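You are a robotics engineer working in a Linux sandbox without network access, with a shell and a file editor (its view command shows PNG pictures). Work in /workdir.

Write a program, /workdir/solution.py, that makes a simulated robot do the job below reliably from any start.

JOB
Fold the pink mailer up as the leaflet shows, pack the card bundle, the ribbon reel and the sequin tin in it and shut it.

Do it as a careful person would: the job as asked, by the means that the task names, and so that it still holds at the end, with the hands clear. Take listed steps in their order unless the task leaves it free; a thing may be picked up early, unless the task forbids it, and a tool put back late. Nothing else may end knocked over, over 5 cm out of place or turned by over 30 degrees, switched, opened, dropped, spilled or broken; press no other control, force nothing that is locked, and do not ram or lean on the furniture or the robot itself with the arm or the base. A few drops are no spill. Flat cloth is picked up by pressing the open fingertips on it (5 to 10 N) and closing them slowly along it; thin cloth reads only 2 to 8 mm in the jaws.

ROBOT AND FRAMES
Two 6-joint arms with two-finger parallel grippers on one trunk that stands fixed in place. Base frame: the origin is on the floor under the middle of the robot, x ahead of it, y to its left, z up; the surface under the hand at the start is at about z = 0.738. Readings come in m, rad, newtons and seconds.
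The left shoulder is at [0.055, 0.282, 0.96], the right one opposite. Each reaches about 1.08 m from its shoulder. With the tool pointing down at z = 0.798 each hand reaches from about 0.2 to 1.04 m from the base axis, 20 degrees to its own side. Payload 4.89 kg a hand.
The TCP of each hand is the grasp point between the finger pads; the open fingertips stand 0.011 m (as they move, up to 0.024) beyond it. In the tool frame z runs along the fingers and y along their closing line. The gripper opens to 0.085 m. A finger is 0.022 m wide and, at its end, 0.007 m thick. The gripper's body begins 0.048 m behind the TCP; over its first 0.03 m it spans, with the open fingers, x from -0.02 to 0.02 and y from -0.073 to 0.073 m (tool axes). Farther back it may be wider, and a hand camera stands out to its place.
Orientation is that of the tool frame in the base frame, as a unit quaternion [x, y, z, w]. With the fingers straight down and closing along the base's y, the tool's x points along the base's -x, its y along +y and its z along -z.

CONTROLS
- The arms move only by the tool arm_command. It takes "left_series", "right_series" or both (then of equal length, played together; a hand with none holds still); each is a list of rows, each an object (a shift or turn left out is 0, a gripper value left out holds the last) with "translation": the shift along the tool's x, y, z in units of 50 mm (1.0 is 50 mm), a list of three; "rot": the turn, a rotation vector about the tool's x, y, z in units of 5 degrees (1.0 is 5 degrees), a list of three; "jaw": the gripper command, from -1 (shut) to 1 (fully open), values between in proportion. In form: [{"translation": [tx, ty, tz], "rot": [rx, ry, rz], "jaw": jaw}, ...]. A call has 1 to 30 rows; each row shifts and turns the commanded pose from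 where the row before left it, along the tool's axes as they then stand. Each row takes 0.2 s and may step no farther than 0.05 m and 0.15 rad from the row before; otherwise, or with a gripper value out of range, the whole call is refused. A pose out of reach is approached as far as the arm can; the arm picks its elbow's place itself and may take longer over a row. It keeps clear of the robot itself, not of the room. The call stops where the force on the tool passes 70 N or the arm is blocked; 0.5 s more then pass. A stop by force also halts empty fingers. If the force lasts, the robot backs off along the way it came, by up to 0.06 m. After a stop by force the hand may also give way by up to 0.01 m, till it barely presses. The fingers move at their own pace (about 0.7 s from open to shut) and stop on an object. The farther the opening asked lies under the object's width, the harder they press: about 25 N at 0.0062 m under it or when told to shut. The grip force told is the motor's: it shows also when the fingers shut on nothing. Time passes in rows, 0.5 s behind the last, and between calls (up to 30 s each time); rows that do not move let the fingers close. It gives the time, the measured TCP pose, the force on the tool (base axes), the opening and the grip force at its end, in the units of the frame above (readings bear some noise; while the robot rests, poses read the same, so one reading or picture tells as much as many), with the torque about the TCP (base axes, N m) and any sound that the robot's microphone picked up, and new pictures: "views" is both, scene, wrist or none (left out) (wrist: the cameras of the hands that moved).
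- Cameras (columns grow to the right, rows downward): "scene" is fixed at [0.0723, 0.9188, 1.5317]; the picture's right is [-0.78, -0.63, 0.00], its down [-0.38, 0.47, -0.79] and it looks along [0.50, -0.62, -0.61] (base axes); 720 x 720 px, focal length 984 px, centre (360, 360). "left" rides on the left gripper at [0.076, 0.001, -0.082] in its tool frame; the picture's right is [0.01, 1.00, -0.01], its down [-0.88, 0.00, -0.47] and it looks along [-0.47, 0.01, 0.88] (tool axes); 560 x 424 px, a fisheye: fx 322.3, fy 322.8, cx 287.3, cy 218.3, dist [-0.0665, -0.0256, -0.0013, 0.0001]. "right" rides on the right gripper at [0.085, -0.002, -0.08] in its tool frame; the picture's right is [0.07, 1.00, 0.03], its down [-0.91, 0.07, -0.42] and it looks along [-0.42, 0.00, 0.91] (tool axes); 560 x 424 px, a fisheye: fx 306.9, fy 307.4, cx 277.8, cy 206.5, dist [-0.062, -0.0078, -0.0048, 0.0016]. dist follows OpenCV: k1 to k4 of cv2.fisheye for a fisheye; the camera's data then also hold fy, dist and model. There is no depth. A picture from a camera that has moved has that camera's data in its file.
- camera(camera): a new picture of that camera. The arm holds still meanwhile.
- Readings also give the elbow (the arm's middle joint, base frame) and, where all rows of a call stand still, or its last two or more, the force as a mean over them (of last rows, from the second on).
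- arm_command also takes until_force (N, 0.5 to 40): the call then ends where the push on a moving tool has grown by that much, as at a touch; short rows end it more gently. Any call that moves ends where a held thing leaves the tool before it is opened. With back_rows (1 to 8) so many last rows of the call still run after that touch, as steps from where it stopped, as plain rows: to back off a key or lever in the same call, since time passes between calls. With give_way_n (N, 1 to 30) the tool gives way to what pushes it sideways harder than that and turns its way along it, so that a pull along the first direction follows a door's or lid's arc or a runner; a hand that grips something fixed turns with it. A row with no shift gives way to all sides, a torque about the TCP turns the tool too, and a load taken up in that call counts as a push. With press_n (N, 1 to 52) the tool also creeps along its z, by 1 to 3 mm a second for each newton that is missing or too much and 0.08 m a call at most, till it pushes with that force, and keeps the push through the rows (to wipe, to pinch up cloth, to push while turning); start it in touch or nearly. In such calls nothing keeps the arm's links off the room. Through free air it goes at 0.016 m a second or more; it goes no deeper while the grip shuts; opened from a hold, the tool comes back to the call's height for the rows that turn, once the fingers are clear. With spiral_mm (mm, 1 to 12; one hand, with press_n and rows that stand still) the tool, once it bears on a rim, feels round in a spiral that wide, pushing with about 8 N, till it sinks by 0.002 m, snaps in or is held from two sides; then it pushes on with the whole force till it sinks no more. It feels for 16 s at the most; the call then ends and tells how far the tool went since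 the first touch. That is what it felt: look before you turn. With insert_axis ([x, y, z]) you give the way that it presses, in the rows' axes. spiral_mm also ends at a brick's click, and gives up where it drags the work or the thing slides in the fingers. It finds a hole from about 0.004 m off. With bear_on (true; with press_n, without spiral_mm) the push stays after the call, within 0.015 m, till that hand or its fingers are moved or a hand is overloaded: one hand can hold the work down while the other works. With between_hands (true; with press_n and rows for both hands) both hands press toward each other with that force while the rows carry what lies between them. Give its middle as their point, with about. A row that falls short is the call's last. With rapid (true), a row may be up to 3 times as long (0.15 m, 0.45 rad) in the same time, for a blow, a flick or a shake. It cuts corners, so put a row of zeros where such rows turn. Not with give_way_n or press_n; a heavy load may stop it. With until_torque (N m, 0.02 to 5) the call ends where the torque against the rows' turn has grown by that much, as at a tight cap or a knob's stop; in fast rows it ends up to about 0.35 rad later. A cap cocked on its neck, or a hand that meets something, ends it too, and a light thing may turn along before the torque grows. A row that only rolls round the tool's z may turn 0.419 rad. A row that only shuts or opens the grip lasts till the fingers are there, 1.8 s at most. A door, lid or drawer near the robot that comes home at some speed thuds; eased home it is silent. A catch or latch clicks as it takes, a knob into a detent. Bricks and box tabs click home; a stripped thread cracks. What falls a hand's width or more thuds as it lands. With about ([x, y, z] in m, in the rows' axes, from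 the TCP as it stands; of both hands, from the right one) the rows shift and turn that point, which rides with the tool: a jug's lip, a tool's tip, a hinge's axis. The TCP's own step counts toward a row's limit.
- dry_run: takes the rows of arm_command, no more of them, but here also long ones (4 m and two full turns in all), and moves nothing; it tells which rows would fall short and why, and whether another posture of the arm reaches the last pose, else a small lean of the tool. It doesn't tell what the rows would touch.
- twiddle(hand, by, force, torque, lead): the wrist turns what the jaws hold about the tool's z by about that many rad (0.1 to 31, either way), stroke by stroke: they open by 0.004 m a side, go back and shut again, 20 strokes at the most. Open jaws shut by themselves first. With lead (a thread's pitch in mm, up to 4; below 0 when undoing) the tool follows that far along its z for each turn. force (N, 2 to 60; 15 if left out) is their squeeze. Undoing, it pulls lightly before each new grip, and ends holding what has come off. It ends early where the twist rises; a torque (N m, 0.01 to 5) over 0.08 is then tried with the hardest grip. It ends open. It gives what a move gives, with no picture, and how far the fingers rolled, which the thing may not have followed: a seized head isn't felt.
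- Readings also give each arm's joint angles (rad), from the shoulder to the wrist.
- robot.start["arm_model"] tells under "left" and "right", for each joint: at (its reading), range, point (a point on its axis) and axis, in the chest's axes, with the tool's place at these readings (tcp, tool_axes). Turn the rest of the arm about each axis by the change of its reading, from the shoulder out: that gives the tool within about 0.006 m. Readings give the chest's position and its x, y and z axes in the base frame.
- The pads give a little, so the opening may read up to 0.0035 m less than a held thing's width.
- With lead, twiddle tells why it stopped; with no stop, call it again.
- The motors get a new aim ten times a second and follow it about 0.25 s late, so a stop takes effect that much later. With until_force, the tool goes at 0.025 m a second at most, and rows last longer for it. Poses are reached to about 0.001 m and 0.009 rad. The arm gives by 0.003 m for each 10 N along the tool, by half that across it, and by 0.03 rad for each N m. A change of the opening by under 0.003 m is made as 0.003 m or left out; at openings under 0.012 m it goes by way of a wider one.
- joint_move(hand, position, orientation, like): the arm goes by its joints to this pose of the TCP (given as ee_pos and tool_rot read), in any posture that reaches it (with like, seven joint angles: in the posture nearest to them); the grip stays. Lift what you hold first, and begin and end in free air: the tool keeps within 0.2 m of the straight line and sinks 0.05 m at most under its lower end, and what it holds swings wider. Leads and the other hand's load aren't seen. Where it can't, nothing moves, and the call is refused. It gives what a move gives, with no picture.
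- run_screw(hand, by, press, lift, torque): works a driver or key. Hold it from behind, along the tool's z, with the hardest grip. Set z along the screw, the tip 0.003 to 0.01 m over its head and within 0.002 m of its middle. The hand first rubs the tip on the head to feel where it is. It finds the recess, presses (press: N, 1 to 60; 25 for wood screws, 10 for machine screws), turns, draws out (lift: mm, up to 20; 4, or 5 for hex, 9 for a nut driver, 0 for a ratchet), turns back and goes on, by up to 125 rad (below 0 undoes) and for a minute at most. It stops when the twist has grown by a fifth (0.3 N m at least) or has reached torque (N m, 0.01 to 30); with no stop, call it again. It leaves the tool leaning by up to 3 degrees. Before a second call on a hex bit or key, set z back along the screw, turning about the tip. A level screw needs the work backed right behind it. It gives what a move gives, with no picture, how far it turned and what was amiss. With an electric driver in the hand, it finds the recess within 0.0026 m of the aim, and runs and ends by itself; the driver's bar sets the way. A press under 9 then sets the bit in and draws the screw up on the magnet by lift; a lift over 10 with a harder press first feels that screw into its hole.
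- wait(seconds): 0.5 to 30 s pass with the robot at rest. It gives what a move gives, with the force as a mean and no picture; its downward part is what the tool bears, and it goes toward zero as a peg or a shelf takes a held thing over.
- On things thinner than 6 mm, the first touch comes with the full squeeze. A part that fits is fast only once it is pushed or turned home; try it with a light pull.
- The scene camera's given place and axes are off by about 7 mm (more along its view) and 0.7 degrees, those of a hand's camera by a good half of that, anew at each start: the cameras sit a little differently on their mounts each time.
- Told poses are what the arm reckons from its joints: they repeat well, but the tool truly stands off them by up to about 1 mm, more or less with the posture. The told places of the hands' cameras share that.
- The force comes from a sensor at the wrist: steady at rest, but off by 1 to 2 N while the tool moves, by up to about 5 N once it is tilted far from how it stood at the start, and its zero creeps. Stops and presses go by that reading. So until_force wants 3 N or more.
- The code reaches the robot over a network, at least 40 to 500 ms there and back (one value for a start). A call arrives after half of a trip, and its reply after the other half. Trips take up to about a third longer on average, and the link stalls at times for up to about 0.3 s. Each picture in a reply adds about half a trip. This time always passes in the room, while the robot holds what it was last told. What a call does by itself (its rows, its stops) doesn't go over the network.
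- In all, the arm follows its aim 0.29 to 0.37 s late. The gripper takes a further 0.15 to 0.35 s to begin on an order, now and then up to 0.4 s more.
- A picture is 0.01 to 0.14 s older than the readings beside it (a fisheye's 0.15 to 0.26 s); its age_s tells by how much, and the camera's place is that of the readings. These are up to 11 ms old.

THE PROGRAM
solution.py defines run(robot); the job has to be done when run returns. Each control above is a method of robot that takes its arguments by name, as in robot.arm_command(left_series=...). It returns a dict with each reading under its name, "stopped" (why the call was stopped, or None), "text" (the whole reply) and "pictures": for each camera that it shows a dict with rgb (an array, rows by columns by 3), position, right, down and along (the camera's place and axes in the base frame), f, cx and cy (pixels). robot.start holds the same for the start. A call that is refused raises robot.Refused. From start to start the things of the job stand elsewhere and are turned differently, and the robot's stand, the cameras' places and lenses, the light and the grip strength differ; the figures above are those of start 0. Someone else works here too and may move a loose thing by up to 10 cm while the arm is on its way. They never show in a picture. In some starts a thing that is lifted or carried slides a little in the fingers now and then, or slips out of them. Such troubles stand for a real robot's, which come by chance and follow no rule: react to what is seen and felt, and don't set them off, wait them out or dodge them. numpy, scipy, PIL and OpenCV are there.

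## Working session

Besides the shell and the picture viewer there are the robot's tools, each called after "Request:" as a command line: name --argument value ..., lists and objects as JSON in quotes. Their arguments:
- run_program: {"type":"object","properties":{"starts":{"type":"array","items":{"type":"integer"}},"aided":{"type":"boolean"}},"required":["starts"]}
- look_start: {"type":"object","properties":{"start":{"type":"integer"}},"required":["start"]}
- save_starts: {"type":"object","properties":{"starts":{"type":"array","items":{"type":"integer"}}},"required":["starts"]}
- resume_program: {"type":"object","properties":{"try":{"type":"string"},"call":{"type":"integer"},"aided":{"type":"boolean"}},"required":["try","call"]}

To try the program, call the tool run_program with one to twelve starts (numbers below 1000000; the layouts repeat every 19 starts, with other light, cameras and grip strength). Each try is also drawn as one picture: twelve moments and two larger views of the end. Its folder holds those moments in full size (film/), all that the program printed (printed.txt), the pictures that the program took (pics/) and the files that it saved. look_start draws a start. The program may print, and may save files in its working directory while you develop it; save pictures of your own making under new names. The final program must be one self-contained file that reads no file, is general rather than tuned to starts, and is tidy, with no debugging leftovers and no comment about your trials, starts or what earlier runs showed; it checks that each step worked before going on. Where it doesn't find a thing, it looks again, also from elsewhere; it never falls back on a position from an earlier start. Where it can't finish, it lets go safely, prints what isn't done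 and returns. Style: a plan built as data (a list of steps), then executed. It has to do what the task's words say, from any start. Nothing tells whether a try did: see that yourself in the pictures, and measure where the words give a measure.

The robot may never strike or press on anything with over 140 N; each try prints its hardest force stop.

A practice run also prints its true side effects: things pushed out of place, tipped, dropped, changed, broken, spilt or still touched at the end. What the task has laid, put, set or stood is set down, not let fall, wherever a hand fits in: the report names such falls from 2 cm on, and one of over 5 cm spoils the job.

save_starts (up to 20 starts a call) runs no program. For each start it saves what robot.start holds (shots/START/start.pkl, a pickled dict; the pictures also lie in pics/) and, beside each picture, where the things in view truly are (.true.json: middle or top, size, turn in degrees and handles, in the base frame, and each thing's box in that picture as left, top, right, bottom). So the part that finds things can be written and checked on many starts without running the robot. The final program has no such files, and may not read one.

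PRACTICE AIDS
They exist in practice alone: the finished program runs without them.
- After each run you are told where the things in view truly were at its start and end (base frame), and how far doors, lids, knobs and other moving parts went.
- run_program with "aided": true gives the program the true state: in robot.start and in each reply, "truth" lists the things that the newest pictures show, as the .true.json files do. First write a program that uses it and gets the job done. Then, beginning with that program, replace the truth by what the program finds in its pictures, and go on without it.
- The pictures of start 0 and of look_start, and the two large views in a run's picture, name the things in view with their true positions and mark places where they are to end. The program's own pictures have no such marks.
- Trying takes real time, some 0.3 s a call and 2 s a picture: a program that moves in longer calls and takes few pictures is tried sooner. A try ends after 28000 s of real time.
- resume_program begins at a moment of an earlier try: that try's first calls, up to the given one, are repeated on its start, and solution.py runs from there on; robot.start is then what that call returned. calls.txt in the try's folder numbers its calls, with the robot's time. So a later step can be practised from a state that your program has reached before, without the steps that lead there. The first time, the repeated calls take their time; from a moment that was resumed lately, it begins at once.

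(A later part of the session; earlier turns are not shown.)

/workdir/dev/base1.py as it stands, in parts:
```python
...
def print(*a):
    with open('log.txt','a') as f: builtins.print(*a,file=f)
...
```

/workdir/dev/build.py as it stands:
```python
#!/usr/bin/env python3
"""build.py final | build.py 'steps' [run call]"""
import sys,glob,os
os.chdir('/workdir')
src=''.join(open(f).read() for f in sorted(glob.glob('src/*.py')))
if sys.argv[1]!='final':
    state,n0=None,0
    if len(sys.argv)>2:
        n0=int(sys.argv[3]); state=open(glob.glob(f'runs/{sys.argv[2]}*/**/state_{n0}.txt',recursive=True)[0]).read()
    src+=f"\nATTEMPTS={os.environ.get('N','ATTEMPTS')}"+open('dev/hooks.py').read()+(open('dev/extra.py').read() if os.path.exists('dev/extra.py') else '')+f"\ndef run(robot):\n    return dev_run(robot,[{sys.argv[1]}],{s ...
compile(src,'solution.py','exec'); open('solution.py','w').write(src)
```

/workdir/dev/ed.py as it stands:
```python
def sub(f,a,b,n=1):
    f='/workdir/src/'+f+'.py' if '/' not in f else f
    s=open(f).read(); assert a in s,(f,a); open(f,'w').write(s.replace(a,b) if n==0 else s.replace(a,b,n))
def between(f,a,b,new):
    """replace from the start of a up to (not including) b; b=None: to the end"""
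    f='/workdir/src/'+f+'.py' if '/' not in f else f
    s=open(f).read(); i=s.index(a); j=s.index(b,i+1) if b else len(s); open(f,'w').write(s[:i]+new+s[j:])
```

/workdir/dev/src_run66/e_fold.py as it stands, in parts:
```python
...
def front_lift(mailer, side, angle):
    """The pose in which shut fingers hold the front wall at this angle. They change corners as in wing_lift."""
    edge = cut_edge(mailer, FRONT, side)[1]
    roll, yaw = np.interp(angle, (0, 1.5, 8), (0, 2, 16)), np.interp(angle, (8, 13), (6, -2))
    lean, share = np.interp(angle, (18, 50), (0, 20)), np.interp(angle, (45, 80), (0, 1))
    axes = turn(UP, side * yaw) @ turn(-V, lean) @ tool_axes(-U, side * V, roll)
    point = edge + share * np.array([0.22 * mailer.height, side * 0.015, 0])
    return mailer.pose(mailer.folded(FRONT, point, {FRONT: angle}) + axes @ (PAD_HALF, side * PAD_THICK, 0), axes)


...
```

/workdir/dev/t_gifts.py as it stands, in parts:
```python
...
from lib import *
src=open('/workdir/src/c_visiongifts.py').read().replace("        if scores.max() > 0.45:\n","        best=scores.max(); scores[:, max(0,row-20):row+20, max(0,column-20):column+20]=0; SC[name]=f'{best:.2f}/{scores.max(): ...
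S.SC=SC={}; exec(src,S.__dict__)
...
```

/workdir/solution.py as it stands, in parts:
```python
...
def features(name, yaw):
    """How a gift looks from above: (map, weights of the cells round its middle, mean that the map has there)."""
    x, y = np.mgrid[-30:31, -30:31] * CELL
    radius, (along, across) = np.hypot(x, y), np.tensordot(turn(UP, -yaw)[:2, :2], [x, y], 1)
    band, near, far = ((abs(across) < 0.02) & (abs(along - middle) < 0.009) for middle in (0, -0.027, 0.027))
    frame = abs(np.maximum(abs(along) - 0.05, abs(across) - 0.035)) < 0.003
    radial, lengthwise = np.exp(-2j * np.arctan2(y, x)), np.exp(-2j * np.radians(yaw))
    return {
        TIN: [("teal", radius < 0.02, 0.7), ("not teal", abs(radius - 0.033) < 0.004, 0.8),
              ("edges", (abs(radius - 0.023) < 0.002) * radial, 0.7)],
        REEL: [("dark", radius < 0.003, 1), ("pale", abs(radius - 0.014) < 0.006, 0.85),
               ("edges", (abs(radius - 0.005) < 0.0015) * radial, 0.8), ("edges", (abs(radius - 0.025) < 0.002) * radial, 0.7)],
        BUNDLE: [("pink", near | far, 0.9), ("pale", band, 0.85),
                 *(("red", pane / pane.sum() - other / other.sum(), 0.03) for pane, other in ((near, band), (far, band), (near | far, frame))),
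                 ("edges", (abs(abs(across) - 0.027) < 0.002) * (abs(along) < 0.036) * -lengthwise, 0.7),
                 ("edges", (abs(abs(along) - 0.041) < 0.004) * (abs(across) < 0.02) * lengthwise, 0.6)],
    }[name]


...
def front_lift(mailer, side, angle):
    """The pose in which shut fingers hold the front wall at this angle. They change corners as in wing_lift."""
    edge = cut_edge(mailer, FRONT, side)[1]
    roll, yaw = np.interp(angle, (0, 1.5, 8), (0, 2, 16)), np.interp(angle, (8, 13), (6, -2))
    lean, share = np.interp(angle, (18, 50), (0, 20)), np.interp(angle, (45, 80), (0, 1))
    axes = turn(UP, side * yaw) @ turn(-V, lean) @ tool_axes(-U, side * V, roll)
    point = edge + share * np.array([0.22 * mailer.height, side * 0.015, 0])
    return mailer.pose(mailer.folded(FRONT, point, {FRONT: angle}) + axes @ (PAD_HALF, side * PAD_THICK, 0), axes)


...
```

```bash
cd /workdir; python3 - <<'E'
import sys; sys.path.insert(0,'dev')
from ed import *
sub('e_fold','np.interp(angle, (0, 1.5, 8), (0, 2, 16)), np.interp(angle, (8, 13), (6, -2))','np.interp(angle, (0, 1.5, 5.5), (0, 2, 16)), np.interp(angle, (4, 7.5), (6, -2))')
sub('e_fold','''    point = edge + share * np.array([0.22 * mailer.height, side * 0.015, 0])
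''','''    point = edge + U * np.interp(angle, (1, 5), (0, 0.0015)) + share * np.array([0.22 * mailer.height - 0.0015, side * 0.015, 0])
''')
E
N=1 python3 dev/build.py '(probe,)' 067_start143 47 && echo ok
```

```text
ok
```

Request:
resume_program --try "067_start143" --call 47 --aided true

```text
start 143: the program ran to its end; ended at 215 s after 22 calls; force stops 0; side effects: none; picture: runs/069_start143/film.png
truly, at the start (base frame, m): pink mailer middle [0.436, 0.124, 0.751], turned -139.0 degrees; card bundle middle [0.562, -0.266, 0.764], turned -124.0 degrees; pink mailer inside top [0.439, 0.121, 0.753], turned -139.0 degrees; ribbon reel middle [0.472, -0.284, 0.763], turned -80.0 degrees; sequin tin middle [0.416, -0.243, 0.764], turned 75.0 degrees; mug middle [0.527, -0.47, 0.8], turned -4.0 degrees; pink mailer left back ear middle [0.586, 0.139, 0.751], turned to 0.0 degrees (shut 90.0, open 0.0); gift board middle [0.496, -0.262, 0.753], turned -94.0 degrees; pink mailer left inner wall middle [0.59, 0.257, 0.751], turned to 0.0 degrees (shut 90.0, open 0.0); pink mailer left lid wing middle [0.637, 0.065, 0.751], turned to 0.0 degrees (shut 90.0, open 0.0); pink mailer left wall top middle [0.563, 0.234, 0.751], turned to 0.0 degrees (shut 90.0, open 0.0); pink mailer left outer wall middle [0.537, 0.211, 0.751], turned to -0.0 degrees (shut 90.0, open 0.0); leaflet middle [0.9, 0.041, 0.882], turned -98.0 degrees; pink mailer back wall middle [0.495, 0.057, 0.751], turned to -0.0 degrees (shut 90.0, open 0.0); pink mailer left front ear middle [0.472, 0.271, 0.751], turned to -0.0 degrees (shut 90.0, open 0.0); pink mailer lid middle [0.552, -0.009, 0.751], turned to -0.0 degrees (shut 90.0, open 0.0)
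truly, at the end (base frame, m): pink mailer middle [0.534, 0.167, 0.751], turned -76.0 degrees; card bundle middle [0.562, -0.266, 0.764], turned -124.0 degrees; pink mailer inside top [0.538, 0.168, 0.753], turned -76.0 degrees; ribbon reel middle [0.472, -0.284, 0.763], turned -80.0 degrees; sequin tin middle [0.416, -0.243, 0.764], turned 75.0 degrees; pink mailer left lid wing middle [0.601, 0.301, 0.863], turned to 0.0 degrees (shut 90.0, open 0.0); pink mailer right lid wing middle [0.657, 0.082, 0.863], turned to 0.0 degrees (shut 90.0, open 0.0); pink mailer tuck flap middle [0.657, 0.199, 0.941], turned to -0.0 degrees (shut 90.0, open 0.0); pink mailer lid middle [0.629, 0.192, 0.863], turned to -0.6 degrees (shut 90.0, open 0.0); pink mailer left back ear middle [0.569, 0.303, 0.78], turned to -0.9 degrees (shut 90.0, open 0.0); pink mailer left wall top middle [0.493, 0.33, 0.751], turned to 0.1 degrees (shut 90.0, open 0.0); pink mailer left inner wall middle [0.484, 0.364, 0.751], turned to -0.0 degrees (shut 90.0, open 0.0); pink mailer right back ear middle [0.63, 0.065, 0.78], turned to -0.9 degrees (shut 90.0, open 0.0); pink mailer left outer wall middle [0.501, 0.296, 0.751], turned to 0.0 degrees (shut 90.0, open 0.0); pink mailer left front ear middle [0.419, 0.265, 0.751], turned to 0.0 degrees (shut 90.0, open 0.0); pink mailer right inner wall middle [0.585, -0.029, 0.751], turned to -0.0 degrees (shut 90.0, open 0.0)
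truly, parts that move: pink mailer left back ear turns from 90 (shut) to 0 (open) degrees: 0 at the start, -0.9 to 0 on the way, -0.9 at the end; pink mailer left inner wall turns from 90 (shut) to 0 (open) degrees: 0 at the start, 0 to 0 on the way, -0 at the end; pink mailer left lid wing turns from 90 (shut) to 0 (open) degrees: 0 at the start, 0 to 0 on the way, 0 at the end; pink mailer left wall top turns from 90 (shut) to 0 (open) degrees: 0 at the start, 0 to 0.1 on the way, 0.1 at the end; pink mailer left outer wall turns from 90 (shut) to 0 (open) degrees: -0 at the start, -0 to 0.1 on the way, 0 at the end; pink mailer back wall turns from 90 (shut) to 0 (open) degrees: -0 at the start, -0 to 70.4 on the way, 70.4 at the end; pink mailer left front ear turns from 90 (shut) to 0 (open) degrees: -0 at the start, -0 to -0 on the way, 0 at the end; pink mailer lid turns from 90 (shut) to 0 (open) degrees: -0 at the start, -0.7 to -0 on the way, -0.6 at the end
```

```bash
cd /workdir && cp dev/solution_run66.py solution.py; d=$(ls -d runs/* | tail -1); echo $d; grep -E "want|probe:13|end" $d/log.txt | cut -c1-150
```

```text
runs/069_start143
55 probe:13 r F(-12,1,3) e(9,-1,1); 
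  want 0.2 is 0.1 [-130.6  -26.     0.2] [-10.4  -1.2   1. ]
  want 0.6 is 0.1 [-130.5  -25.9    0.2] [-10.2   1.1   1.3]
  want 1.4 is 0.3 [-130.5  -25.9    0.2] [-10.2   0.6   0. ]
  want 2.5 is 0.7 [-130.5  -25.6    0.3] [-10.2   0.8   0.1]
  want 4.0 is 1.0 [-128.8  -25.3    1.8] [-9.6 -0.5  0.1]
  want 5.7 is 2.0 [-128.9  -25.7    3. ] [-8.7  1.4  0.6]
  want 7.8 is 3.4 [-128.8  -26.8    4.5] [-11.8   0.3   0. ]
  want 10.2 is 5.5 [-128.3  -26.7    6.9] [-11.2   1.2  -0.1]
  want 12.9 is 8.1 [-127.8  -26.8    9.6] [-11.4   0.3  -0.6]
  want 15.9 is 11.5 [-127.2  -27.1   13.4] [-12.4   0.5  -1.1]
  want 19.2 is 14.2 [-126.3  -27.1   16.3] [-13.1  -0.3  -0.8]
== end DONE t=215 real=53 call=69 B=70 |box(-0,0,1) y-0 t0 
```

```bash
cd /workdir && mv dev/extra.py dev/probe_front.py; python3 - <<'E'
import sys; sys.path.insert(0,'dev')
from ed import *
sub('e_fold','''    point = edge + U * np.interp(angle, (1, 5), (0, 0.0015)) + share * np.array([0.22 * mailer.height - 0.0015, side * 0.015, 0])
''','''    bite = np.interp(angle, (1, 5, 45, 80), (0, 0.0015, 0.0015, 0.22 * mailer.height))
    point = edge + (bite, side * aside, 0)
''')
sub('e_fold','lean, share = np.interp(angle, (18, 50), (0, 20)), np.interp(angle, (45, 80), (0, 1))','lean, aside = np.interp(angle, (18, 50), (0, 20)), np.interp(angle, (45, 80), (0, 0.015))')
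sub('c_visiongifts','''0.03) for pane, other in ((near''','''0.03)
                   for pane, other in ((near''')
E
python3 dev/build.py final; awk 'length>132{print FILENAME": "FNR": "length}' solution.py; grep -n "def front_lift" -A11 solution.py; python3 - <<'E'
import ast,re
s=open('/workdir/solution.py').read(); t=ast.parse(s)
names=[n.name for n in ast.walk(t) if isinstance(n,(ast.FunctionDef,ast.ClassDef))]+[n.id for n in ast.walk(t) if isinstance(n,ast.Name) and isinstance(n.ctx,ast.Store)]+[a.asname or a.name for n in ast.walk(t) if isinstance(n,(ast.Import,ast.ImportFrom)) for a in n.names]
print('unused:',{n for n in names if len(re.findall(r'\b'+n+r'\b',s))<2})
E
python3 dev/mock.py 10 0 | cut -c1-150; cp solution.py dev/solution_run70.py; rm -rf dev/src_run70; cp -r src dev/src_run70
```

```text
solution.py: 817: 133
1099:def front_lift(mailer, side, angle):
1100-    """The pose in which shut fingers hold the front wall at this angle. They change corners as in wing_lift."""
1101-    edge = cut_edge(mailer, FRONT, side)[1]
1102-    roll, yaw = np.interp(angle, (0, 1.5, 5.5), (0, 2, 16)), np.interp(angle, (4, 7.5), (6, -2))
1103-    lean, aside = np.interp(angle, (18, 50), (0, 20)), np.interp(angle, (45, 80), (0, 0.015))
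1104-    axes = turn(UP, side * yaw) @ turn(-V, lean) @ tool_axes(-U, side * V, roll)
1105-    bite = np.interp(angle, (1, 5, 45, 80), (0, 0.0015, 0.0015, 0.22 * mailer.height))
1106-    point = edge + (bite, side * aside, 0)
1107-    return mailer.pose(mailer.folded(FRONT, point, {FRONT: angle}) + axes @ (PAD_HALF, side * PAD_THICK, 0), axes)
1108-
1109-
1110-def wing_grip(mailer, side, angle):
unused: {'run'}
0 t=506 
10 t=553  ank>(0.44,0.12,-5) ors>(0.54,0.16,15) lid>(0.54,0.16,12)
```

Request:
run_program --starts '[152,153,154,155,156,157,158,159,160,161,162,181]'

```text
start 152: the program ran to its end; ended at 629 s after 221 calls; force stops 0; side effects: none; picture: runs/070_start152/film.png
truly, at the start (base frame, m): pink mailer middle [0.604, 0.19, 0.739], turned -88.0 degrees; card bundle middle [0.778, -0.031, 0.751], turned 53.0 degrees; pink mailer inside top [0.608, 0.19, 0.741], turned -88.0 degrees; ribbon reel middle [0.815, -0.127, 0.751], turned 34.0 degrees; sequin tin middle [0.805, -0.198, 0.752], turned -122.0 degrees; mug middle [0.685, -0.416, 0.789], turned -142.0 degrees; pink mailer left back ear middle [0.694, 0.32, 0.739], turned to 0.0 degrees (shut 90.0, open 0.0); pink mailer left outer wall middle [0.599, 0.323, 0.739], turned to 0.0 degrees (shut 90.0, open 0.0); pink mailer left wall top middle [0.598, 0.358, 0.739], turned to 0.0 degrees (shut 90.0, open 0.0); pink mailer left inner wall middle [0.597, 0.392, 0.739], turned to 0.0 degrees (shut 90.0, open 0.0); pink mailer left lid wing middle [0.789, 0.31, 0.739], turned to 0.0 degrees (shut 90.0, open 0.0); pink mailer back wall middle [0.7, 0.193, 0.739], turned to -0.0 degrees (shut 90.0, open 0.0); pink mailer left front ear middle [0.506, 0.313, 0.739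], turned to -0.0 degrees (shut 90.0, open 0.0); pink mailer lid middle [0.793, 0.196, 0.739], turned to -0.0 degrees (shut 90.0, open 0.0); pink mailer front wall middle [0.509, 0.186, 0.739], turned to 0.0 degrees (shut 90.0, open 0.0); gift board middle [0.798, -0.107, 0.74], turned 12.0 degrees
truly, at the end (base frame, m): pink mailer right wall top middle [0.614, 0.092, 0.802], turned to 91.9 degrees (shut 90.0, open 0.0); pink mailer left wall top middle [0.607, 0.289, 0.802], turned to 93.6 degrees (shut 90.0, open 0.0); pink mailer right lid wing middle [0.615, 0.102, 0.776], turned to 94.9 degrees (shut 90.0, open 0.0); pink mailer right outer wall middle [0.614, 0.089, 0.771], turned to 89.6 degrees (shut 90.0, open 0.0); pink mailer right inner wall middle [0.614, 0.096, 0.771], turned to 87.4 degrees (shut 90.0, open 0.0); pink mailer left lid wing middle [0.608, 0.279, 0.776], turned to 94.9 degrees (shut 90.0, open 0.0); pink mailer left outer wall middle [0.607, 0.293, 0.771], turned to 89.6 degrees (shut 90.0, open 0.0); pink mailer left inner wall middle [0.607, 0.286, 0.77], turned to 85.8 degrees (shut 90.0, open 0.0); pink mailer lid middle [0.611, 0.191, 0.799], turned to 90.9 degrees (shut 90.0, open 0.0); pink mailer front wall middle [0.546, 0.188, 0.77], turned to 89.2 degrees (shut 90.0, open 0.0); pink mailer back wall middle [0.674, 0.193, 0.771], turned to 91.2 degrees (shut 90.0, open 0.0); gift board middle [0.798, -0.107, 0.74], turned 12.0 degrees
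truly, parts that move: pink mailer left back ear turns from 90 (shut) to 0 (open) degrees: 0 at the start, -2.3 to 158.1 on the way, 89.6 at the end; pink mailer left outer wall turns from 90 (shut) to 0 (open) degrees: 0 at the start, 0 to 94.1 on the way, 89.6 at the end; pink mailer left wall top turns from 90 (shut) to 0 (open) degrees: 0 at the start, 0 to 99.2 on the way, 93.6 at the end; pink mailer left inner wall turns from 90 (shut) to 0 (open) degrees: 0 at the start, 0 to 108.9 on the way, 85.8 at the end; pink mailer left lid wing turns from 90 (shut) to 0 (open) degrees: 0 at the start, -0.8 to 161.3 on the way, 94.9 at the end; pink mailer back wall turns from 90 (shut) to 0 (open) degrees: -0 at the start, -0 to 136 on the way, 91.2 at the end; pink mailer left front ear turns from 90 (shut) to 0 (open) degrees: -0 at the start, -0 to 154 on the way, 89.6 at the end; pink mailer lid turns from 90 (shut) to 0 (open) degrees: -0 at the start, -5.7 to 90.9 on the way, 90.9 at the end
The mailer is folded, packed and shut.

start 153: the program ran to its end; ended at 735 s after 219 calls; force stops 0; side effects: none; picture: runs/070_start153/film.png
truly, at the start (base frame, m): pink mailer middle [0.638, 0.174, 0.732], turned -88.0 degrees; card bundle middle [0.943, -0.098, 0.745], turned 109.0 degrees; pink mailer inside top [0.642, 0.175, 0.734], turned -88.0 degrees; ribbon reel middle [0.853, -0.16, 0.745], turned -77.0 degrees; sequin tin middle [0.769, -0.195, 0.746], turned -14.0 degrees; pink mailer front wall middle [0.544, 0.171, 0.732], turned to 0.0 degrees (shut 90.0, open 0.0); pink mailer left outer wall middle [0.633, 0.299, 0.732], turned to 0.0 degrees (shut 90.0, open 0.0); pink mailer left front ear middle [0.54, 0.289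, 0.732], turned to -0.0 degrees (shut 90.0, open 0.0); pink mailer back wall middle [0.732, 0.178, 0.732], turned to -0.0 degrees (shut 90.0, open 0.0); pink mailer left wall top middle [0.631, 0.334, 0.732], turned to 0.0 degrees (shut 90.0, open 0.0); pink mailer left back ear middle [0.726, 0.296, 0.732], turned to 0.0 degrees (shut 90.0, open 0.0); pink mailer right outer wall middle [0.643, 0.05, 0.732], turned to 0.0 degrees (shut 90.0, open 0.0); pink mailer right front ear middle [0.549, 0.053, 0.732], turned to -0.0 degrees (shut 90.0, open 0.0); pink mailer left inner wall middle [0.63, 0.368, 0.732], turned to 0.0 degrees (shut 90.0, open 0.0); pink mailer right wall top middle [0.644, 0.015, 0.732], turned to 0.0 degrees (shut 90.0, open 0.0); pink mailer right back ear middle [0.735, 0.06, 0.732], turned to 0.0 degrees (shut 90.0, open 0.0)
truly, at the end (base frame, m): pink mailer right wall top middle [0.65, 0.088, 0.795], turned to 92.1 degrees (shut 90.0, open 0.0); pink mailer left wall top middle [0.643, 0.268, 0.795], turned to 93.7 degrees (shut 90.0, open 0.0); pink mailer right lid wing middle [0.651, 0.098, 0.77], turned to 94.6 degrees (shut 90.0, open 0.0); pink mailer right outer wall middle [0.65, 0.084, 0.764], turned to 89.6 degrees (shut 90.0, open 0.0); pink mailer right inner wall middle [0.65, 0.092, 0.764], turned to 87.3 degrees (shut 90.0, open 0.0); pink mailer left lid wing middle [0.644, 0.258, 0.77], turned to 94.5 degrees (shut 90.0, open 0.0); pink mailer left outer wall middle [0.643, 0.272, 0.764], turned to 89.6 degrees (shut 90.0, open 0.0); pink mailer left inner wall middle [0.643, 0.264, 0.764], turned to 85.6 degrees (shut 90.0, open 0.0); pink mailer lid middle [0.647, 0.178, 0.793], turned to 91.1 degrees (shut 90.0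, open 0.0); pink mailer front wall middle [0.583, 0.175, 0.763], turned to 89.3 degrees (shut 90.0, open 0.0); pink mailer back wall middle [0.709, 0.181, 0.764], turned to 91.1 degrees (shut 90.0, open 0.0); gift board middle [0.854, -0.13, 0.734], turned -66.0 degrees
truly, parts that move: pink mailer front wall turns from 90 (shut) to 0 (open) degrees: 0 at the start, 0 to 131.5 on the way, 89.3 at the end; pink mailer left outer wall turns from 90 (shut) to 0 (open) degrees: 0 at the start, 0 to 93.8 on the way, 89.6 at the end; pink mailer left front ear turns from 90 (shut) to 0 (open) degrees: -0 at the start, -0 to 153.7 on the way, 89.6 at the end; pink mailer back wall turns from 90 (shut) to 0 (open) degrees: -0 at the start, -0 to 135.2 on the way, 91.1 at the end; pink mailer left wall top turns from 90 (shut) to 0 (open) degrees: 0 at the start, 0 to 99.4 on the way, 93.7 at the end; pink mailer left back ear turns from 90 (shut) to 0 (open) degrees: 0 at the start, -1.2 to 156.9 on the way, 89.6 at the end; pink mailer right outer wall turns from 90 (shut) to 0 (open) degrees: 0 at the start, 0 to 93.9 on the way, 89.6 at the end; pink mailer right front ear turns from 90 (shut) to 0 (open) degrees: -0 at the start, -0 to 158.2 on the way, 89.5 at the end
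The mailer is folded, packed and shut.

start 154: the program ran to its end; ended at 703 s after 225 calls; force stops 0; side effects: none; picture: runs/070_start154/film.png
truly, at the start (base frame, m): pink mailer middle [0.71, 0.214, 0.732], turned -90.0 degrees; card bundle middle [0.891, -0.161, 0.745], turned 95.0 degrees; pink mailer inside top [0.714, 0.214, 0.734], turned -90.0 degrees; ribbon reel middle [0.813, -0.195, 0.745], turned -13.0 degrees; sequin tin middle [0.71, -0.233, 0.745], turned 104.0 degrees; pink mailer left front ear middle [0.612, 0.335, 0.732], turned to -0.0 degrees (shut 90.0, open 0.0); pink mailer front wall middle [0.611, 0.214, 0.732], turned to 0.0 degrees (shut 90.0, open 0.0); pink mailer left outer wall middle [0.71, 0.348, 0.732], turned to 0.0 degrees (shut 90.0, open 0.0); pink mailer left wall top middle [0.71, 0.389, 0.732], turned to 0.0 degrees (shut 90.0, open 0.0); pink mailer right front ear middle [0.613, 0.093, 0.732], turned to -0.0 degrees (shut 90.0, open 0.0); pink mailer left inner wall middle [0.71, 0.429, 0.732], turned to 0.0 degrees (shut 90.0, open 0.0); pink mailer right outer wall middle [0.71, 0.08, 0.732], turned to 0.0 degrees (shut 90.0, open 0.0); pink mailer left back ear middle [0.808, 0.335, 0.732], turned to 0.0 degrees (shut 90.0, open 0.0); pink mailer back wall middle [0.809, 0.215, 0.732], turned to -0.0 degrees (shut 90.0, open 0.0); gift board middle [0.805, -0.211, 0.734], turned -67.0 degrees; pink mailer right wall top middle [0.71, 0.04, 0.732], turned to 0.0 degrees (shut 90.0, open 0.0)
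truly, at the end (base frame, m): pink mailer right wall top middle [0.725, 0.123, 0.807], turned to 93.5 degrees (shut 90.0, open 0.0); pink mailer left wall top middle [0.717, 0.31, 0.807], turned to 93.1 degrees (shut 90.0, open 0.0); pink mailer right lid wing middle [0.726, 0.135, 0.777], turned to 97.4 degrees (shut 90.0, open 0.0); pink mailer right outer wall middle [0.725, 0.12, 0.77], turned to 89.7 degrees (shut 90.0, open 0.0); pink mailer right inner wall middle [0.725, 0.127, 0.77], turned to 85.9 degrees (shut 90.0, open 0.0); pink mailer left lid wing middle [0.719, 0.298, 0.777], turned to 96.6 degrees (shut 90.0, open 0.0); pink mailer left outer wall middle [0.717, 0.313, 0.77], turned to 89.7 degrees (shut 90.0, open 0.0); pink mailer left inner wall middle [0.718, 0.306, 0.77], turned to 86.4 degrees (shut 90.0, open 0.0); pink mailer lid middle [0.722, 0.216, 0.805], turned to 91.2 degrees (shut 90.0, open 0.0); pink mailer front wall middle [0.659, 0.214, 0.769], turned to 89.3 degrees (shut 90.0, open 0.0); pink mailer tuck flap middle [0.662, 0.214, 0.768], turned to 88.5 degrees (shut 90.0, open 0.0); pink mailer back wall middle [0.782, 0.219, 0.77], turned to 91.0 degrees (shut 90.0, open 0.0); gift board middle [0.805, -0.211, 0.734], turned -67.0 degrees
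truly, parts that move: pink mailer left front ear turns from 90 (shut) to 0 (open) degrees: -0 at the start, -0 to 149.1 on the way, 89.6 at the end; pink mailer front wall turns from 90 (shut) to 0 (open) degrees: 0 at the start, 0 to 121.8 on the way, 89.3 at the end; pink mailer left outer wall turns from 90 (shut) to 0 (open) degrees: 0 at the start, 0 to 93.7 on the way, 89.7 at the end; pink mailer left wall top turns from 90 (shut) to 0 (open) degrees: 0 at the start, 0 to 99.5 on the way, 93.1 at the end; pink mailer right front ear turns from 90 (shut) to 0 (open) degrees: -0 at the start, -0 to 154.5 on the way, 89.7 at the end; pink mailer left inner wall turns from 90 (shut) to 0 (open) degrees: 0 at the start, 0 to 99.7 on the way, 86.4 at the end; pink mailer right outer wall turns from 90 (shut) to 0 (open) degrees: 0 at the start, 0 to 93.7 on the way, 89.7 at the end; pink mailer left back ear turns from 90 (shut) to 0 (open) degrees: 0 at the start, -2.8 to 152.7 on the way, 89.6 at the end
The mailer is folded, packed and shut.

start 155: the program ran to its end; ended at 731 s after 228 calls; force stops 0; side effects: none; picture: runs/070_start155/film.png
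truly, at the start (base frame, m): pink mailer middle [0.538, 0.065, 0.736], turned -60.0 degrees; card bundle middle [0.646, -0.23, 0.748], turned -26.0 degrees; pink mailer inside top [0.542, 0.067, 0.737], turned -60.0 degrees; ribbon reel middle [0.536, -0.227, 0.75], turned 12.0 degrees; sequin tin middle [0.477, -0.177, 0.749], turned -37.0 degrees; gift board middle [0.569, -0.213, 0.737], turned -118.0 degrees; pink mailer lid middle [0.702, 0.158, 0.736], turned to 0.0 degrees (shut 90.0, open 0.0); pink mailer left lid wing middle [0.651, 0.249, 0.736], turned to 0.0 degrees (shut 90.0, open 0.0); pink mailer back wall middle [0.621, 0.112, 0.736], turned to -0.0 degrees (shut 90.0, open 0.0); pink mailer right inner wall middle [0.635, -0.106, 0.736], turned to 0.0 degrees (shut 90.0, open 0.0); pink mailer left back ear middle [0.562, 0.212, 0.736], turned to 0.0 degrees (shut 90.0, open 0.0); pink mailer right front ear middle [0.514, -0.083, 0.736], turned to -0.0 degrees (shut 90.0, open 0.0); succulent middle [0.744, -0.431, 0.789], turned -11.0 degrees; pink mailer tuck flap middle [0.781, 0.202, 0.736], turned to -0.0 degrees (shut 90.0, open 0.0); pink mailer right wall top middle [0.617, -0.075, 0.736], turned to 0.0 degrees (shut 90.0, open 0.0); pink mailer right lid wing middle [0.754, 0.067, 0.736], turned to 0.0 degrees (shut 90.0, open 0.0)
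truly, at the end (base frame, m): pink mailer right wall top middle [0.631, 0.036, 0.801], turned to 93.0 degrees (shut 90.0, open 0.0); pink mailer left wall top middle [0.589, 0.209, 0.801], turned to 94.2 degrees (shut 90.0, open 0.0); pink mailer right lid wing middle [0.63, 0.047, 0.775], turned to 96.4 degrees (shut 90.0, open 0.0); pink mailer right outer wall middle [0.632, 0.033, 0.769], turned to 89.6 degrees (shut 90.0, open 0.0); pink mailer right inner wall middle [0.63, 0.04, 0.768], turned to 86.4 degrees (shut 90.0, open 0.0); pink mailer left lid wing middle [0.593, 0.198, 0.775], turned to 96.0 degrees (shut 90.0, open 0.0); pink mailer left outer wall middle [0.588, 0.212, 0.769], turned to 89.6 degrees (shut 90.0, open 0.0); pink mailer left inner wall middle [0.59, 0.205, 0.768], turned to 85.1 degrees (shut 90.0, open 0.0); pink mailer lid middle [0.61, 0.122, 0.799], turned to 91.1 degrees (shut 90.0, open 0.0); pink mailer front wall middle [0.549, 0.107, 0.768], turned to 89.3 degrees (shut 90.0, open 0.0); pink mailer back wall middle [0.67, 0.137, 0.768], turned to 91.0 degrees (shut 90.0, open 0.0); gift board middle [0.569, -0.213, 0.737], turned -118.0 degrees
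truly, parts that move: pink mailer lid turns from 90 (shut) to 0 (open) degrees: 0 at the start, -6.4 to 91.1 on the way, 91.1 at the end; pink mailer left lid wing turns from 90 (shut) to 0 (open) degrees: 0 at the start, -0.7 to 162.8 on the way, 96 at the end; pink mailer back wall turns from 90 (shut) to 0 (open) degrees: -0 at the start, -0 to 135.1 on the way, 91 at the end; pink mailer right inner wall turns from 90 (shut) to 0 (open) degrees: 0 at the start, 0 to 106 on the way, 86.4 at the end; pink mailer left back ear turns from 90 (shut) to 0 (open) degrees: 0 at the start, -1.2 to 155.6 on the way, 89.6 at the end; pink mailer right front ear turns from 90 (shut) to 0 (open) degrees: -0 at the start, -0 to 156.4 on the way, 89.5 at the end; pink mailer tuck flap turns from 90 (shut) to 0 (open) degrees: -0 at the start, -0 to 115 on the way, 88.5 at the end; pink mailer right wall top turns from 90 (shut) to 0 (open) degrees: 0 at the start, 0 to 99.2 on the way, 93 at the end
The mailer is folded, packed and shut.

start 156: the program ran to its end; ended at 756 s after 238 calls; force stops 0; side effects: none; picture: runs/070_start156/film.png
truly, at the start (base frame, m): pink mailer middle [0.427, 0.22, 0.737], turned -91.0 degrees; card bundle middle [0.549, -0.02, 0.749], turned -155.0 degrees; pink mailer inside top [0.431, 0.22, 0.739], turned -91.0 degrees; ribbon reel middle [0.465, -0.154, 0.75], turned 173.0 degrees; sequin tin middle [0.479, -0.085, 0.75], turned 118.0 degrees; succulent middle [0.661, -0.274, 0.79], turned -88.0 degrees; leaflet middle [0.872, 0.336, 0.868], turned -78.0 degrees; pink mailer left lid wing middle [0.609, 0.322, 0.737], turned to 0.0 degrees (shut 90.0, open 0.0); pink mailer left back ear middle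 [0.518, 0.334, 0.737], turned to 0.0 degrees (shut 90.0, open 0.0); pink mailer tuck flap middle [0.695, 0.218, 0.737], turned to -0.0 degrees (shut 90.0, open 0.0); pink mailer lid middle [0.608, 0.219, 0.737], turned to -0.0 degrees (shut 90.0, open 0.0); gift board middle [0.506, -0.085, 0.738], turned -34.0 degrees; pink mailer back wall middle [0.518, 0.22, 0.737], turned to -0.0 degrees (shut 90.0, open 0.0); pink mailer left outer wall middle [0.428, 0.343, 0.737], turned to -0.0 degrees (shut 90.0, open 0.0); pink mailer left wall top middle [0.428, 0.378, 0.737], turned to 0.0 degrees (shut 90.0, open 0.0); pink mailer left inner wall middle [0.428, 0.413, 0.737], turned to 0.0 degrees (shut 90.0, open 0.0)
truly, at the end (base frame, m): pink mailer right wall top middle [0.598, 0.208, 0.8], turned to 91.9 degrees (shut 90.0, open 0.0); pink mailer left wall top middle [0.594, 0.384, 0.8], turned to 93.5 degrees (shut 90.0, open 0.0); pink mailer right lid wing middle [0.6, 0.219, 0.775], turned to 95.5 degrees (shut 90.0, open 0.0); pink mailer right outer wall middle [0.598, 0.205, 0.769], turned to 89.6 degrees (shut 90.0, open 0.0); pink mailer right inner wall middle [0.598, 0.212, 0.769], turned to 87.4 degrees (shut 90.0, open 0.0); pink mailer left lid wing middle [0.596, 0.374, 0.775], turned to 94.3 degrees (shut 90.0, open 0.0); pink mailer left outer wall middle [0.594, 0.388, 0.769], turned to 89.6 degrees (shut 90.0, open 0.0); pink mailer left inner wall middle [0.594, 0.38, 0.769], turned to 85.8 degrees (shut 90.0, open 0.0); pink mailer lid middle [0.597, 0.296, 0.798], turned to 91.3 degrees (shut 90.0, open 0.0); pink mailer front wall middle [0.536, 0.295, 0.769], turned to 89.4 degrees (shut 90.0, open 0.0); pink mailer back wall middle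 [0.656, 0.298, 0.769], turned to 90.9 degrees (shut 90.0, open 0.0); gift board middle [0.506, -0.085, 0.738], turned -34.0 degrees; leaflet middle [0.872, 0.336, 0.868], turned -78.0 degrees; purple t-shirt middle [0.592, 0.784, 0.768], its own corners (two of the hem, then the upper outer ends) [[0.668, 0.804, 0.737], [0.599, 0.782, 0.737], [0.524, 0.871, 0.737], [0.66, 0.72, 0.737]], the middle of its top edge [0.505, 0.79, 0.741], 20% lying open
truly, parts that move: pink mailer left lid wing turns from 90 (shut) to 0 (open) degrees: 0 at the start, -0.7 to 160.5 on the way, 94.3 at the end; pink mailer left back ear turns from 90 (shut) to 0 (open) degrees: 0 at the start, -0.7 to 155.4 on the way, 89.5 at the end; pink mailer tuck flap turns from 90 (shut) to 0 (open) degrees: -0 at the start, -0.8 to 113.4 on the way, 88.3 at the end; pink mailer lid turns from 90 (shut) to 0 (open) degrees: -0 at the start, -8.3 to 91.3 on the way, 91.3 at the end; pink mailer back wall turns from 90 (shut) to 0 (open) degrees: -0 at the start, -0 to 134.6 on the way, 90.9 at the end; pink mailer left outer wall turns from 90 (shut) to 0 (open) degrees: -0 at the start, -0 to 93.8 on the way, 89.6 at the end; pink mailer left wall top turns from 90 (shut) to 0 (open) degrees: 0 at the start, 0 to 99.4 on the way, 93.5 at the end; pink mailer left inner wall turns from 90 (shut) to 0 (open) degrees: 0 at the start, 0 to 103.6 on the way, 85.8 at the end
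Could not shut the lid: the lid panel stands at only 20 degrees
The mailer is folded, packed and shut.

start 157: the program ran to its end; ended at 697 s after 235 calls; force stops 0; side effects: none; picture: runs/070_start157/film.png
truly, at the start (base frame, m): pink mailer middle [0.68, 0.247, 0.749], turned -62.0 degrees; card bundle middle [0.692, -0.067, 0.762], turned -132.0 degrees; pink mailer inside top [0.684, 0.249, 0.75], turned -62.0 degrees; ribbon reel middle [0.711, -0.168, 0.761], turned -129.0 degrees; sequin tin middle [0.747, -0.246, 0.762], turned 8.0 degrees; gift board middle [0.715, -0.138, 0.75], turned 12.0 degrees; pink mailer left outer wall middle [0.616, 0.368, 0.749], turned to -0.0 degrees (shut 90.0, open 0.0); pink mailer left wall top middle [0.597, 0.404, 0.749], turned to 0.0 degrees (shut 90.0, open 0.0); pink mailer left back ear middle [0.706, 0.401, 0.749], turned to 0.0 degrees (shut 90.0, open 0.0); pink mailer left inner wall middle [0.578, 0.439, 0.749], turned to 0.0 degrees (shut 90.0, open 0.0); pink mailer left front ear middle [0.537, 0.311, 0.749], turned to -0.0 degrees (shut 90.0, open 0.0); pink mailer back wall middle [0.766, 0.293, 0.749], turned to -0.0 degrees (shut 90.0, open 0.0); pink mailer front wall middle [0.594, 0.201, 0.749], turned to 0.0 degrees (shut 90.0, open 0.0); pink mailer left lid wing middle [0.796, 0.441, 0.749], turned to 0.0 degrees (shut 90.0, open 0.0); pink mailer lid middle [0.85, 0.337, 0.749], turned to -0.0 degrees (shut 90.0, open 0.0); pink mailer right front ear middle [0.653, 0.093, 0.749], turned to -0.0 degrees (shut 90.0, open 0.0)
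truly, at the end (base frame, m): pink mailer right wall top middle [0.699, 0.186, 0.822], turned to 93.2 degrees (shut 90.0, open 0.0); pink mailer left wall top middle [0.642, 0.371, 0.822], turned to 93.3 degrees (shut 90.0, open 0.0); pink mailer right lid wing middle [0.697, 0.197, 0.792], turned to 96.4 degrees (shut 90.0, open 0.0); pink mailer right outer wall middle [0.7, 0.183, 0.786], turned to 89.6 degrees (shut 90.0, open 0.0); pink mailer right inner wall middle [0.698, 0.19, 0.786], turned to 86.2 degrees (shut 90.0, open 0.0); pink mailer left lid wing middle [0.646, 0.362, 0.792], turned to 94.7 degrees (shut 90.0, open 0.0); pink mailer left outer wall middle [0.641, 0.375, 0.786], turned to 89.6 degrees (shut 90.0, open 0.0); pink mailer left inner wall middle [0.643, 0.368, 0.786], turned to 86.1 degrees (shut 90.0, open 0.0); pink mailer lid middle [0.671, 0.279, 0.82], turned to 91.2 degrees (shut 90.0, open 0.0); pink mailer front wall middle [0.612, 0.261, 0.785], turned to 89.3 degrees (shut 90.0, open 0.0); pink mailer tuck flap middle [0.615, 0.262, 0.784], turned to 88.4 degrees (shut 90.0, open 0.0); pink mailer back wall middle [0.728, 0.296, 0.786], turned to 91.0 degrees (shut 90.0, open 0.0); gift board middle [0.715, -0.138, 0.75], turned 12.0 degrees
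truly, parts that move: pink mailer left outer wall turns from 90 (shut) to 0 (open) degrees: -0 at the start, -0 to 93.4 on the way, 89.6 at the end; pink mailer left wall top turns from 90 (shut) to 0 (open) degrees: 0 at the start, 0 to 99.6 on the way, 93.3 at the end; pink mailer left back ear turns from 90 (shut) to 0 (open) degrees: 0 at the start, -1.6 to 153.7 on the way, 89.5 at the end; pink mailer left inner wall turns from 90 (shut) to 0 (open) degrees: 0 at the start, 0 to 106 on the way, 86.1 at the end; pink mailer left front ear turns from 90 (shut) to 0 (open) degrees: -0 at the start, -0 to 148.8 on the way, 89.5 at the end; pink mailer back wall turns from 90 (shut) to 0 (open) degrees: -0 at the start, -0 to 135.7 on the way, 91 at the end; pink mailer front wall turns from 90 (shut) to 0 (open) degrees: 0 at the start, 0 to 120 on the way, 89.3 at the end; pink mailer left lid wing turns from 90 (shut) to 0 (open) degrees: 0 at the start, -0.7 to 163.2 on the way, 94.7 at the end
Could not raise the front wall: the front panel stands at only 3 degrees
Could not pack the ribbon reel: stopped in row 8 (right hand): the held thing left the tool; the commanded pose is now the measured one
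The mailer is folded, packed and shut.

start 158: the program ran to its end; ended at 778 s after 237 calls; force stops 0; side effects: none; picture: runs/070_start158/film.png
truly, at the start (base frame, m): pink mailer middle [0.759, 0.197, 0.736], turned -49.0 degrees; card bundle middle [0.807, -0.258, 0.75], turned 98.0 degrees; pink mailer inside top [0.762, 0.2, 0.737], turned -49.0 degrees; ribbon reel middle [0.798, -0.156, 0.749], turned 10.0 degrees; sequin tin middle [0.792, -0.072, 0.749], turned 93.0 degrees; gift board middle [0.806, -0.187, 0.738], turned -169.0 degrees; pink mailer left outer wall middle [0.67, 0.301, 0.736], turned to 0.0 degrees (shut 90.0, open 0.0); pink mailer left wall top middle [0.643, 0.332, 0.736], turned to 0.0 degrees (shut 90.0, open 0.0); pink mailer left inner wall middle [0.617, 0.362, 0.736], turned to 0.0 degrees (shut 90.0, open 0.0); pink mailer left front ear middle [0.604, 0.227, 0.736], turned to -0.0 degrees (shut 90.0, open 0.0); pink mailer left back ear middle [0.753, 0.355, 0.736], turned to 0.0 degrees (shut 90.0, open 0.0); pink mailer front wall middle [0.684, 0.132, 0.736], turned to 0.0 degrees (shut 90.0, open 0.0); pink mailer back wall middle [0.835, 0.262, 0.736], turned to -0.0 degrees (shut 90.0, open 0.0); succulent middle [1.037, -0.321, 0.785], turned -151.0 degrees; pink mailer right front ear middle [0.765, 0.04, 0.736], turned to -0.0 degrees (shut 90.0, open 0.0); pink mailer left lid wing middle [0.833, 0.415, 0.736], turned to 0.0 degrees (shut 90.0, open 0.0)
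truly, at the end (base frame, m): pink mailer right wall top middle [0.753, 0.117, 0.811], turned to 93.3 degrees (shut 90.0, open 0.0); pink mailer left wall top middle [0.731, 0.307, 0.811], turned to 93.2 degrees (shut 90.0, open 0.0); pink mailer right lid wing middle [0.753, 0.128, 0.78], turned to 97.0 degrees (shut 90.0, open 0.0); pink mailer right outer wall middle [0.753, 0.113, 0.774], turned to 89.7 degrees (shut 90.0, open 0.0); pink mailer right inner wall middle [0.753, 0.121, 0.774], turned to 86.1 degrees (shut 90.0, open 0.0); pink mailer left lid wing middle [0.734, 0.296, 0.78], turned to 96.4 degrees (shut 90.0, open 0.0); pink mailer left outer wall middle [0.731, 0.31, 0.774], turned to 89.7 degrees (shut 90.0, open 0.0); pink mailer left inner wall middle [0.732, 0.303, 0.774], turned to 86.2 degrees (shut 90.0, open 0.0); pink mailer lid middle [0.743, 0.212, 0.809], turned to 91.3 degrees (shut 90.0, open 0.0); pink mailer front wall middle [0.68, 0.205, 0.773], turned to 89.4 degrees (shut 90.0, open 0.0); pink mailer tuck flap middle [0.683, 0.205, 0.772], turned to 88.4 degrees (shut 90.0, open 0.0); pink mailer back wall middle [0.803, 0.219, 0.774], turned to 90.9 degrees (shut 90.0, open 0.0); gift board middle [0.806, -0.187, 0.738], turned -169.0 degrees
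truly, parts that move: pink mailer left outer wall turns from 90 (shut) to 0 (open) degrees: 0 at the start, 0 to 92.6 on the way, 89.7 at the end; pink mailer left wall top turns from 90 (shut) to 0 (open) degrees: 0 at the start, 0 to 99.4 on the way, 93.2 at the end; pink mailer left inner wall turns from 90 (shut) to 0 (open) degrees: 0 at the start, 0 to 100.2 on the way, 86.2 at the end; pink mailer left front ear turns from 90 (shut) to 0 (open) degrees: -0 at the start, -0 to 149.2 on the way, 89.6 at the end; pink mailer left back ear turns from 90 (shut) to 0 (open) degrees: 0 at the start, -1.6 to 152.7 on the way, 89.6 at the end; pink mailer front wall turns from 90 (shut) to 0 (open) degrees: 0 at the start, 0 to 122.2 on the way, 89.4 at the end; pink mailer back wall turns from 90 (shut) to 0 (open) degrees: -0 at the start, -0 to 135.6 on the way, 90.9 at the end; pink mailer right front ear turns from 90 (shut) to 0 (open) degrees: -0 at the start, -0 to 155.9 on the way, 89.6 at the end
The mailer is folded, packed and shut.

start 159: the program ran to its end; ended at 753 s after 231 calls; force stops 0; side effects: none; picture: runs/070_start159/film.png
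truly, at the start (base frame, m): pink mailer middle [0.572, 0.374, 0.747], turned -79.0 degrees; card bundle middle [0.802, 0.029, 0.759], turned 18.0 degrees; pink mailer inside top [0.576, 0.375, 0.748], turned -79.0 degrees; ribbon reel middle [0.878, 0.078, 0.76], turned 160.0 degrees; sequin tin middle [0.944, 0.097, 0.759], turned 147.0 degrees; pink mailer left front ear middle [0.455, 0.484, 0.747], turned to -0.0 degrees (shut 90.0, open 0.0); pink mailer front wall middle [0.478, 0.357, 0.747], turned to 0.0 degrees (shut 90.0, open 0.0); pink mailer left outer wall middle [0.546, 0.511, 0.747], turned to 0.0 degrees (shut 90.0, open 0.0); pink mailer left wall top middle [0.539, 0.548, 0.747], turned to 0.0 degrees (shut 90.0, open 0.0); pink mailer left inner wall middle [0.532, 0.584, 0.747], turned to 0.0 degrees (shut 90.0, open 0.0); pink mailer right front ear middle [0.503, 0.23, 0.747], turned to -0.0 degrees (shut 90.0, open 0.0); pink mailer left back ear middle [0.641, 0.519, 0.747], turned to 0.0 degrees (shut 90.0, open 0.0); pink mailer back wall middle [0.666, 0.392, 0.747], turned to -0.0 degrees (shut 90.0, open 0.0); pink mailer right outer wall middle [0.598, 0.238, 0.747], turned to 0.0 degrees (shut 90.0, open 0.0); pink mailer right inner wall middle [0.612, 0.165, 0.747], turned to 0.0 degrees (shut 90.0, open 0.0); pink mailer right wall top middle [0.605, 0.201, 0.747], turned to 0.0 degrees (shut 90.0, open 0.0)
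truly, at the end (base frame, m): pink mailer right wall top middle [0.685, 0.203, 0.815], turned to 92.1 degrees (shut 90.0, open 0.0); pink mailer left wall top middle [0.659, 0.405, 0.815], turned to 93.5 degrees (shut 90.0, open 0.0); pink mailer right lid wing middle [0.684, 0.214, 0.787], turned to 95.0 degrees (shut 90.0, open 0.0); pink mailer right outer wall middle [0.685, 0.2, 0.781], turned to 89.6 degrees (shut 90.0, open 0.0); pink mailer right inner wall middle [0.684, 0.207, 0.781], turned to 87.3 degrees (shut 90.0, open 0.0); pink mailer left lid wing middle [0.661, 0.394, 0.787], turned to 97.2 degrees (shut 90.0, open 0.0); pink mailer left outer wall middle [0.658, 0.409, 0.781], turned to 89.6 degrees (shut 90.0, open 0.0); pink mailer left inner wall middle [0.659, 0.402, 0.781], turned to 85.9 degrees (shut 90.0, open 0.0); pink mailer lid middle [0.672, 0.304, 0.813], turned to 91.1 degrees (shut 90.0, open 0.0); pink mailer front wall middle [0.61, 0.296, 0.781], turned to 89.2 degrees (shut 90.0, open 0.0); pink mailer tuck flap middle [0.613, 0.297, 0.78], turned to 88.6 degrees (shut 90.0, open 0.0); pink mailer back wall middle [0.732, 0.312, 0.781], turned to 91.1 degrees (shut 90.0, open 0.0); gift board middle [0.859, 0.071, 0.748], turned 123.0 degrees; leaflet middle [0.968, 0.516, 0.878], turned -68.0 degrees
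truly, parts that move: pink mailer left front ear turns from 90 (shut) to 0 (open) degrees: -0 at the start, -0 to 151 on the way, 89.5 at the end; pink mailer front wall turns from 90 (shut) to 0 (open) degrees: 0 at the start, 0 to 130.9 on the way, 89.2 at the end; pink mailer left outer wall turns from 90 (shut) to 0 (open) degrees: 0 at the start, 0 to 93.8 on the way, 89.6 at the end; pink mailer left wall top turns from 90 (shut) to 0 (open) degrees: 0 at the start, 0 to 99.3 on the way, 93.5 at the end; pink mailer left inner wall turns from 90 (shut) to 0 (open) degrees: 0 at the start, 0 to 108.8 on the way, 85.9 at the end; pink mailer right front ear turns from 90 (shut) to 0 (open) degrees: -0 at the start, -0 to 156.6 on the way, 89.5 at the end; pink mailer left back ear turns from 90 (shut) to 0 (open) degrees: 0 at the start, -1.7 to 155.3 on the way, 89.6 at the end; pink mailer back wall turns from 90 (shut) to 0 (open) degrees: -0 at the start, -0 to 135.7 on the way, 91.1 at the end
Could not pack the ribbon reel: the ribbon reel is not in the jaws
The mailer is folded, packed and shut.

start 160: the program ran to its end; ended at 778 s after 226 calls; force stops 0; side effects: none; picture: runs/070_start160/film.png
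truly, at the start (base frame, m): pink mailer middle [0.469, 0.07, 0.74], turned -79.0 degrees; card bundle middle [0.516, -0.324, 0.753], turned -117.0 degrees; pink mailer inside top [0.473, 0.071, 0.742], turned -79.0 degrees; ribbon reel middle [0.424, -0.329, 0.754], turned 4.0 degrees; sequin tin middle [0.338, -0.295, 0.754], turned -88.0 degrees; gift board middle [0.449, -0.323, 0.742], turned -95.0 degrees; pink mailer back wall middle [0.562, 0.087, 0.74], turned to -0.0 degrees (shut 90.0, open 0.0); succulent middle [0.654, -0.473, 0.787], turned 73.0 degrees; pink mailer lid middle [0.653, 0.105, 0.74], turned to -0.0 degrees (shut 90.0, open 0.0); pink mailer left back ear middle [0.538, 0.205, 0.74], turned to 0.0 degrees (shut 90.0, open 0.0); pink mailer right back ear middle [0.583, -0.031, 0.74], turned to 0.0 degrees (shut 90.0, open 0.0); pink mailer left lid wing middle [0.632, 0.216, 0.74], turned to 0.0 degrees (shut 90.0, open 0.0); pink mailer right lid wing middle [0.674, -0.007, 0.74], turned to 0.0 degrees (shut 90.0, open 0.0); pink mailer left outer wall middle [0.444, 0.201, 0.74], turned to -0.0 degrees (shut 90.0, open 0.0); pink mailer right outer wall middle [0.494, -0.061, 0.74], turned to -0.0 degrees (shut 90.0, open 0.0); pink mailer front wall middle [0.377, 0.052, 0.74], turned to 0.0 degrees (shut 90.0, open 0.0)
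truly, at the end (base frame, m): pink mailer right wall top middle [0.529, -0.019, 0.813], turned to 92.9 degrees (shut 90.0, open 0.0); pink mailer left wall top middle [0.487, 0.164, 0.813], turned to 93.1 degrees (shut 90.0, open 0.0); pink mailer right lid wing middle [0.527, -0.009, 0.783], turned to 95.3 degrees (shut 90.0, open 0.0); pink mailer right outer wall middle [0.529, -0.022, 0.777], turned to 89.6 degrees (shut 90.0, open 0.0); pink mailer right inner wall middle [0.528, -0.015, 0.777], turned to 86.5 degrees (shut 90.0, open 0.0); pink mailer left lid wing middle [0.491, 0.153, 0.784], turned to 97.3 degrees (shut 90.0, open 0.0); pink mailer left outer wall middle [0.486, 0.168, 0.777], turned to 89.6 degrees (shut 90.0, open 0.0); pink mailer left inner wall middle [0.488, 0.161, 0.777], turned to 86.3 degrees (shut 90.0, open 0.0); pink mailer lid middle [0.508, 0.073, 0.811], turned to 91.3 degrees (shut 90.0, open 0.0); pink mailer front wall middle [0.451, 0.06, 0.776], turned to 89.3 degrees (shut 90.0, open 0.0); pink mailer back wall middle [0.564, 0.085, 0.777], turned to 91.0 degrees (shut 90.0, open 0.0); gift board middle [0.449, -0.323, 0.742], turned -95.0 degrees; mug middle [0.806, -0.366, 0.788], turned -77.0 degrees
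truly, parts that move: pink mailer back wall turns from 90 (shut) to 0 (open) degrees: -0 at the start, -0 to 134.2 on the way, 91 at the end; pink mailer lid turns from 90 (shut) to 0 (open) degrees: -0 at the start, -3 to 91.3 on the way, 91.3 at the end; pink mailer left back ear turns from 90 (shut) to 0 (open) degrees: 0 at the start, -0.1 to 150.9 on the way, 89.5 at the end; pink mailer right back ear turns from 90 (shut) to 0 (open) degrees: 0 at the start, -0.1 to 154.6 on the way, 89.5 at the end; pink mailer left lid wing turns from 90 (shut) to 0 (open) degrees: 0 at the start, -1 to 165.7 on the way, 97.3 at the end; pink mailer right lid wing turns from 90 (shut) to 0 (open) degrees: 0 at the start, -1.1 to 161.7 on the way, 95.3 at the end; pink mailer left outer wall turns from 90 (shut) to 0 (open) degrees: -0 at the start, -0 to 93.9 on the way, 89.6 at the end; pink mailer right outer wall turns from 90 (shut) to 0 (open) degrees: -0 at the start, -0 to 93.3 on the way, 89.6 at the end
The mailer is folded, packed and shut.

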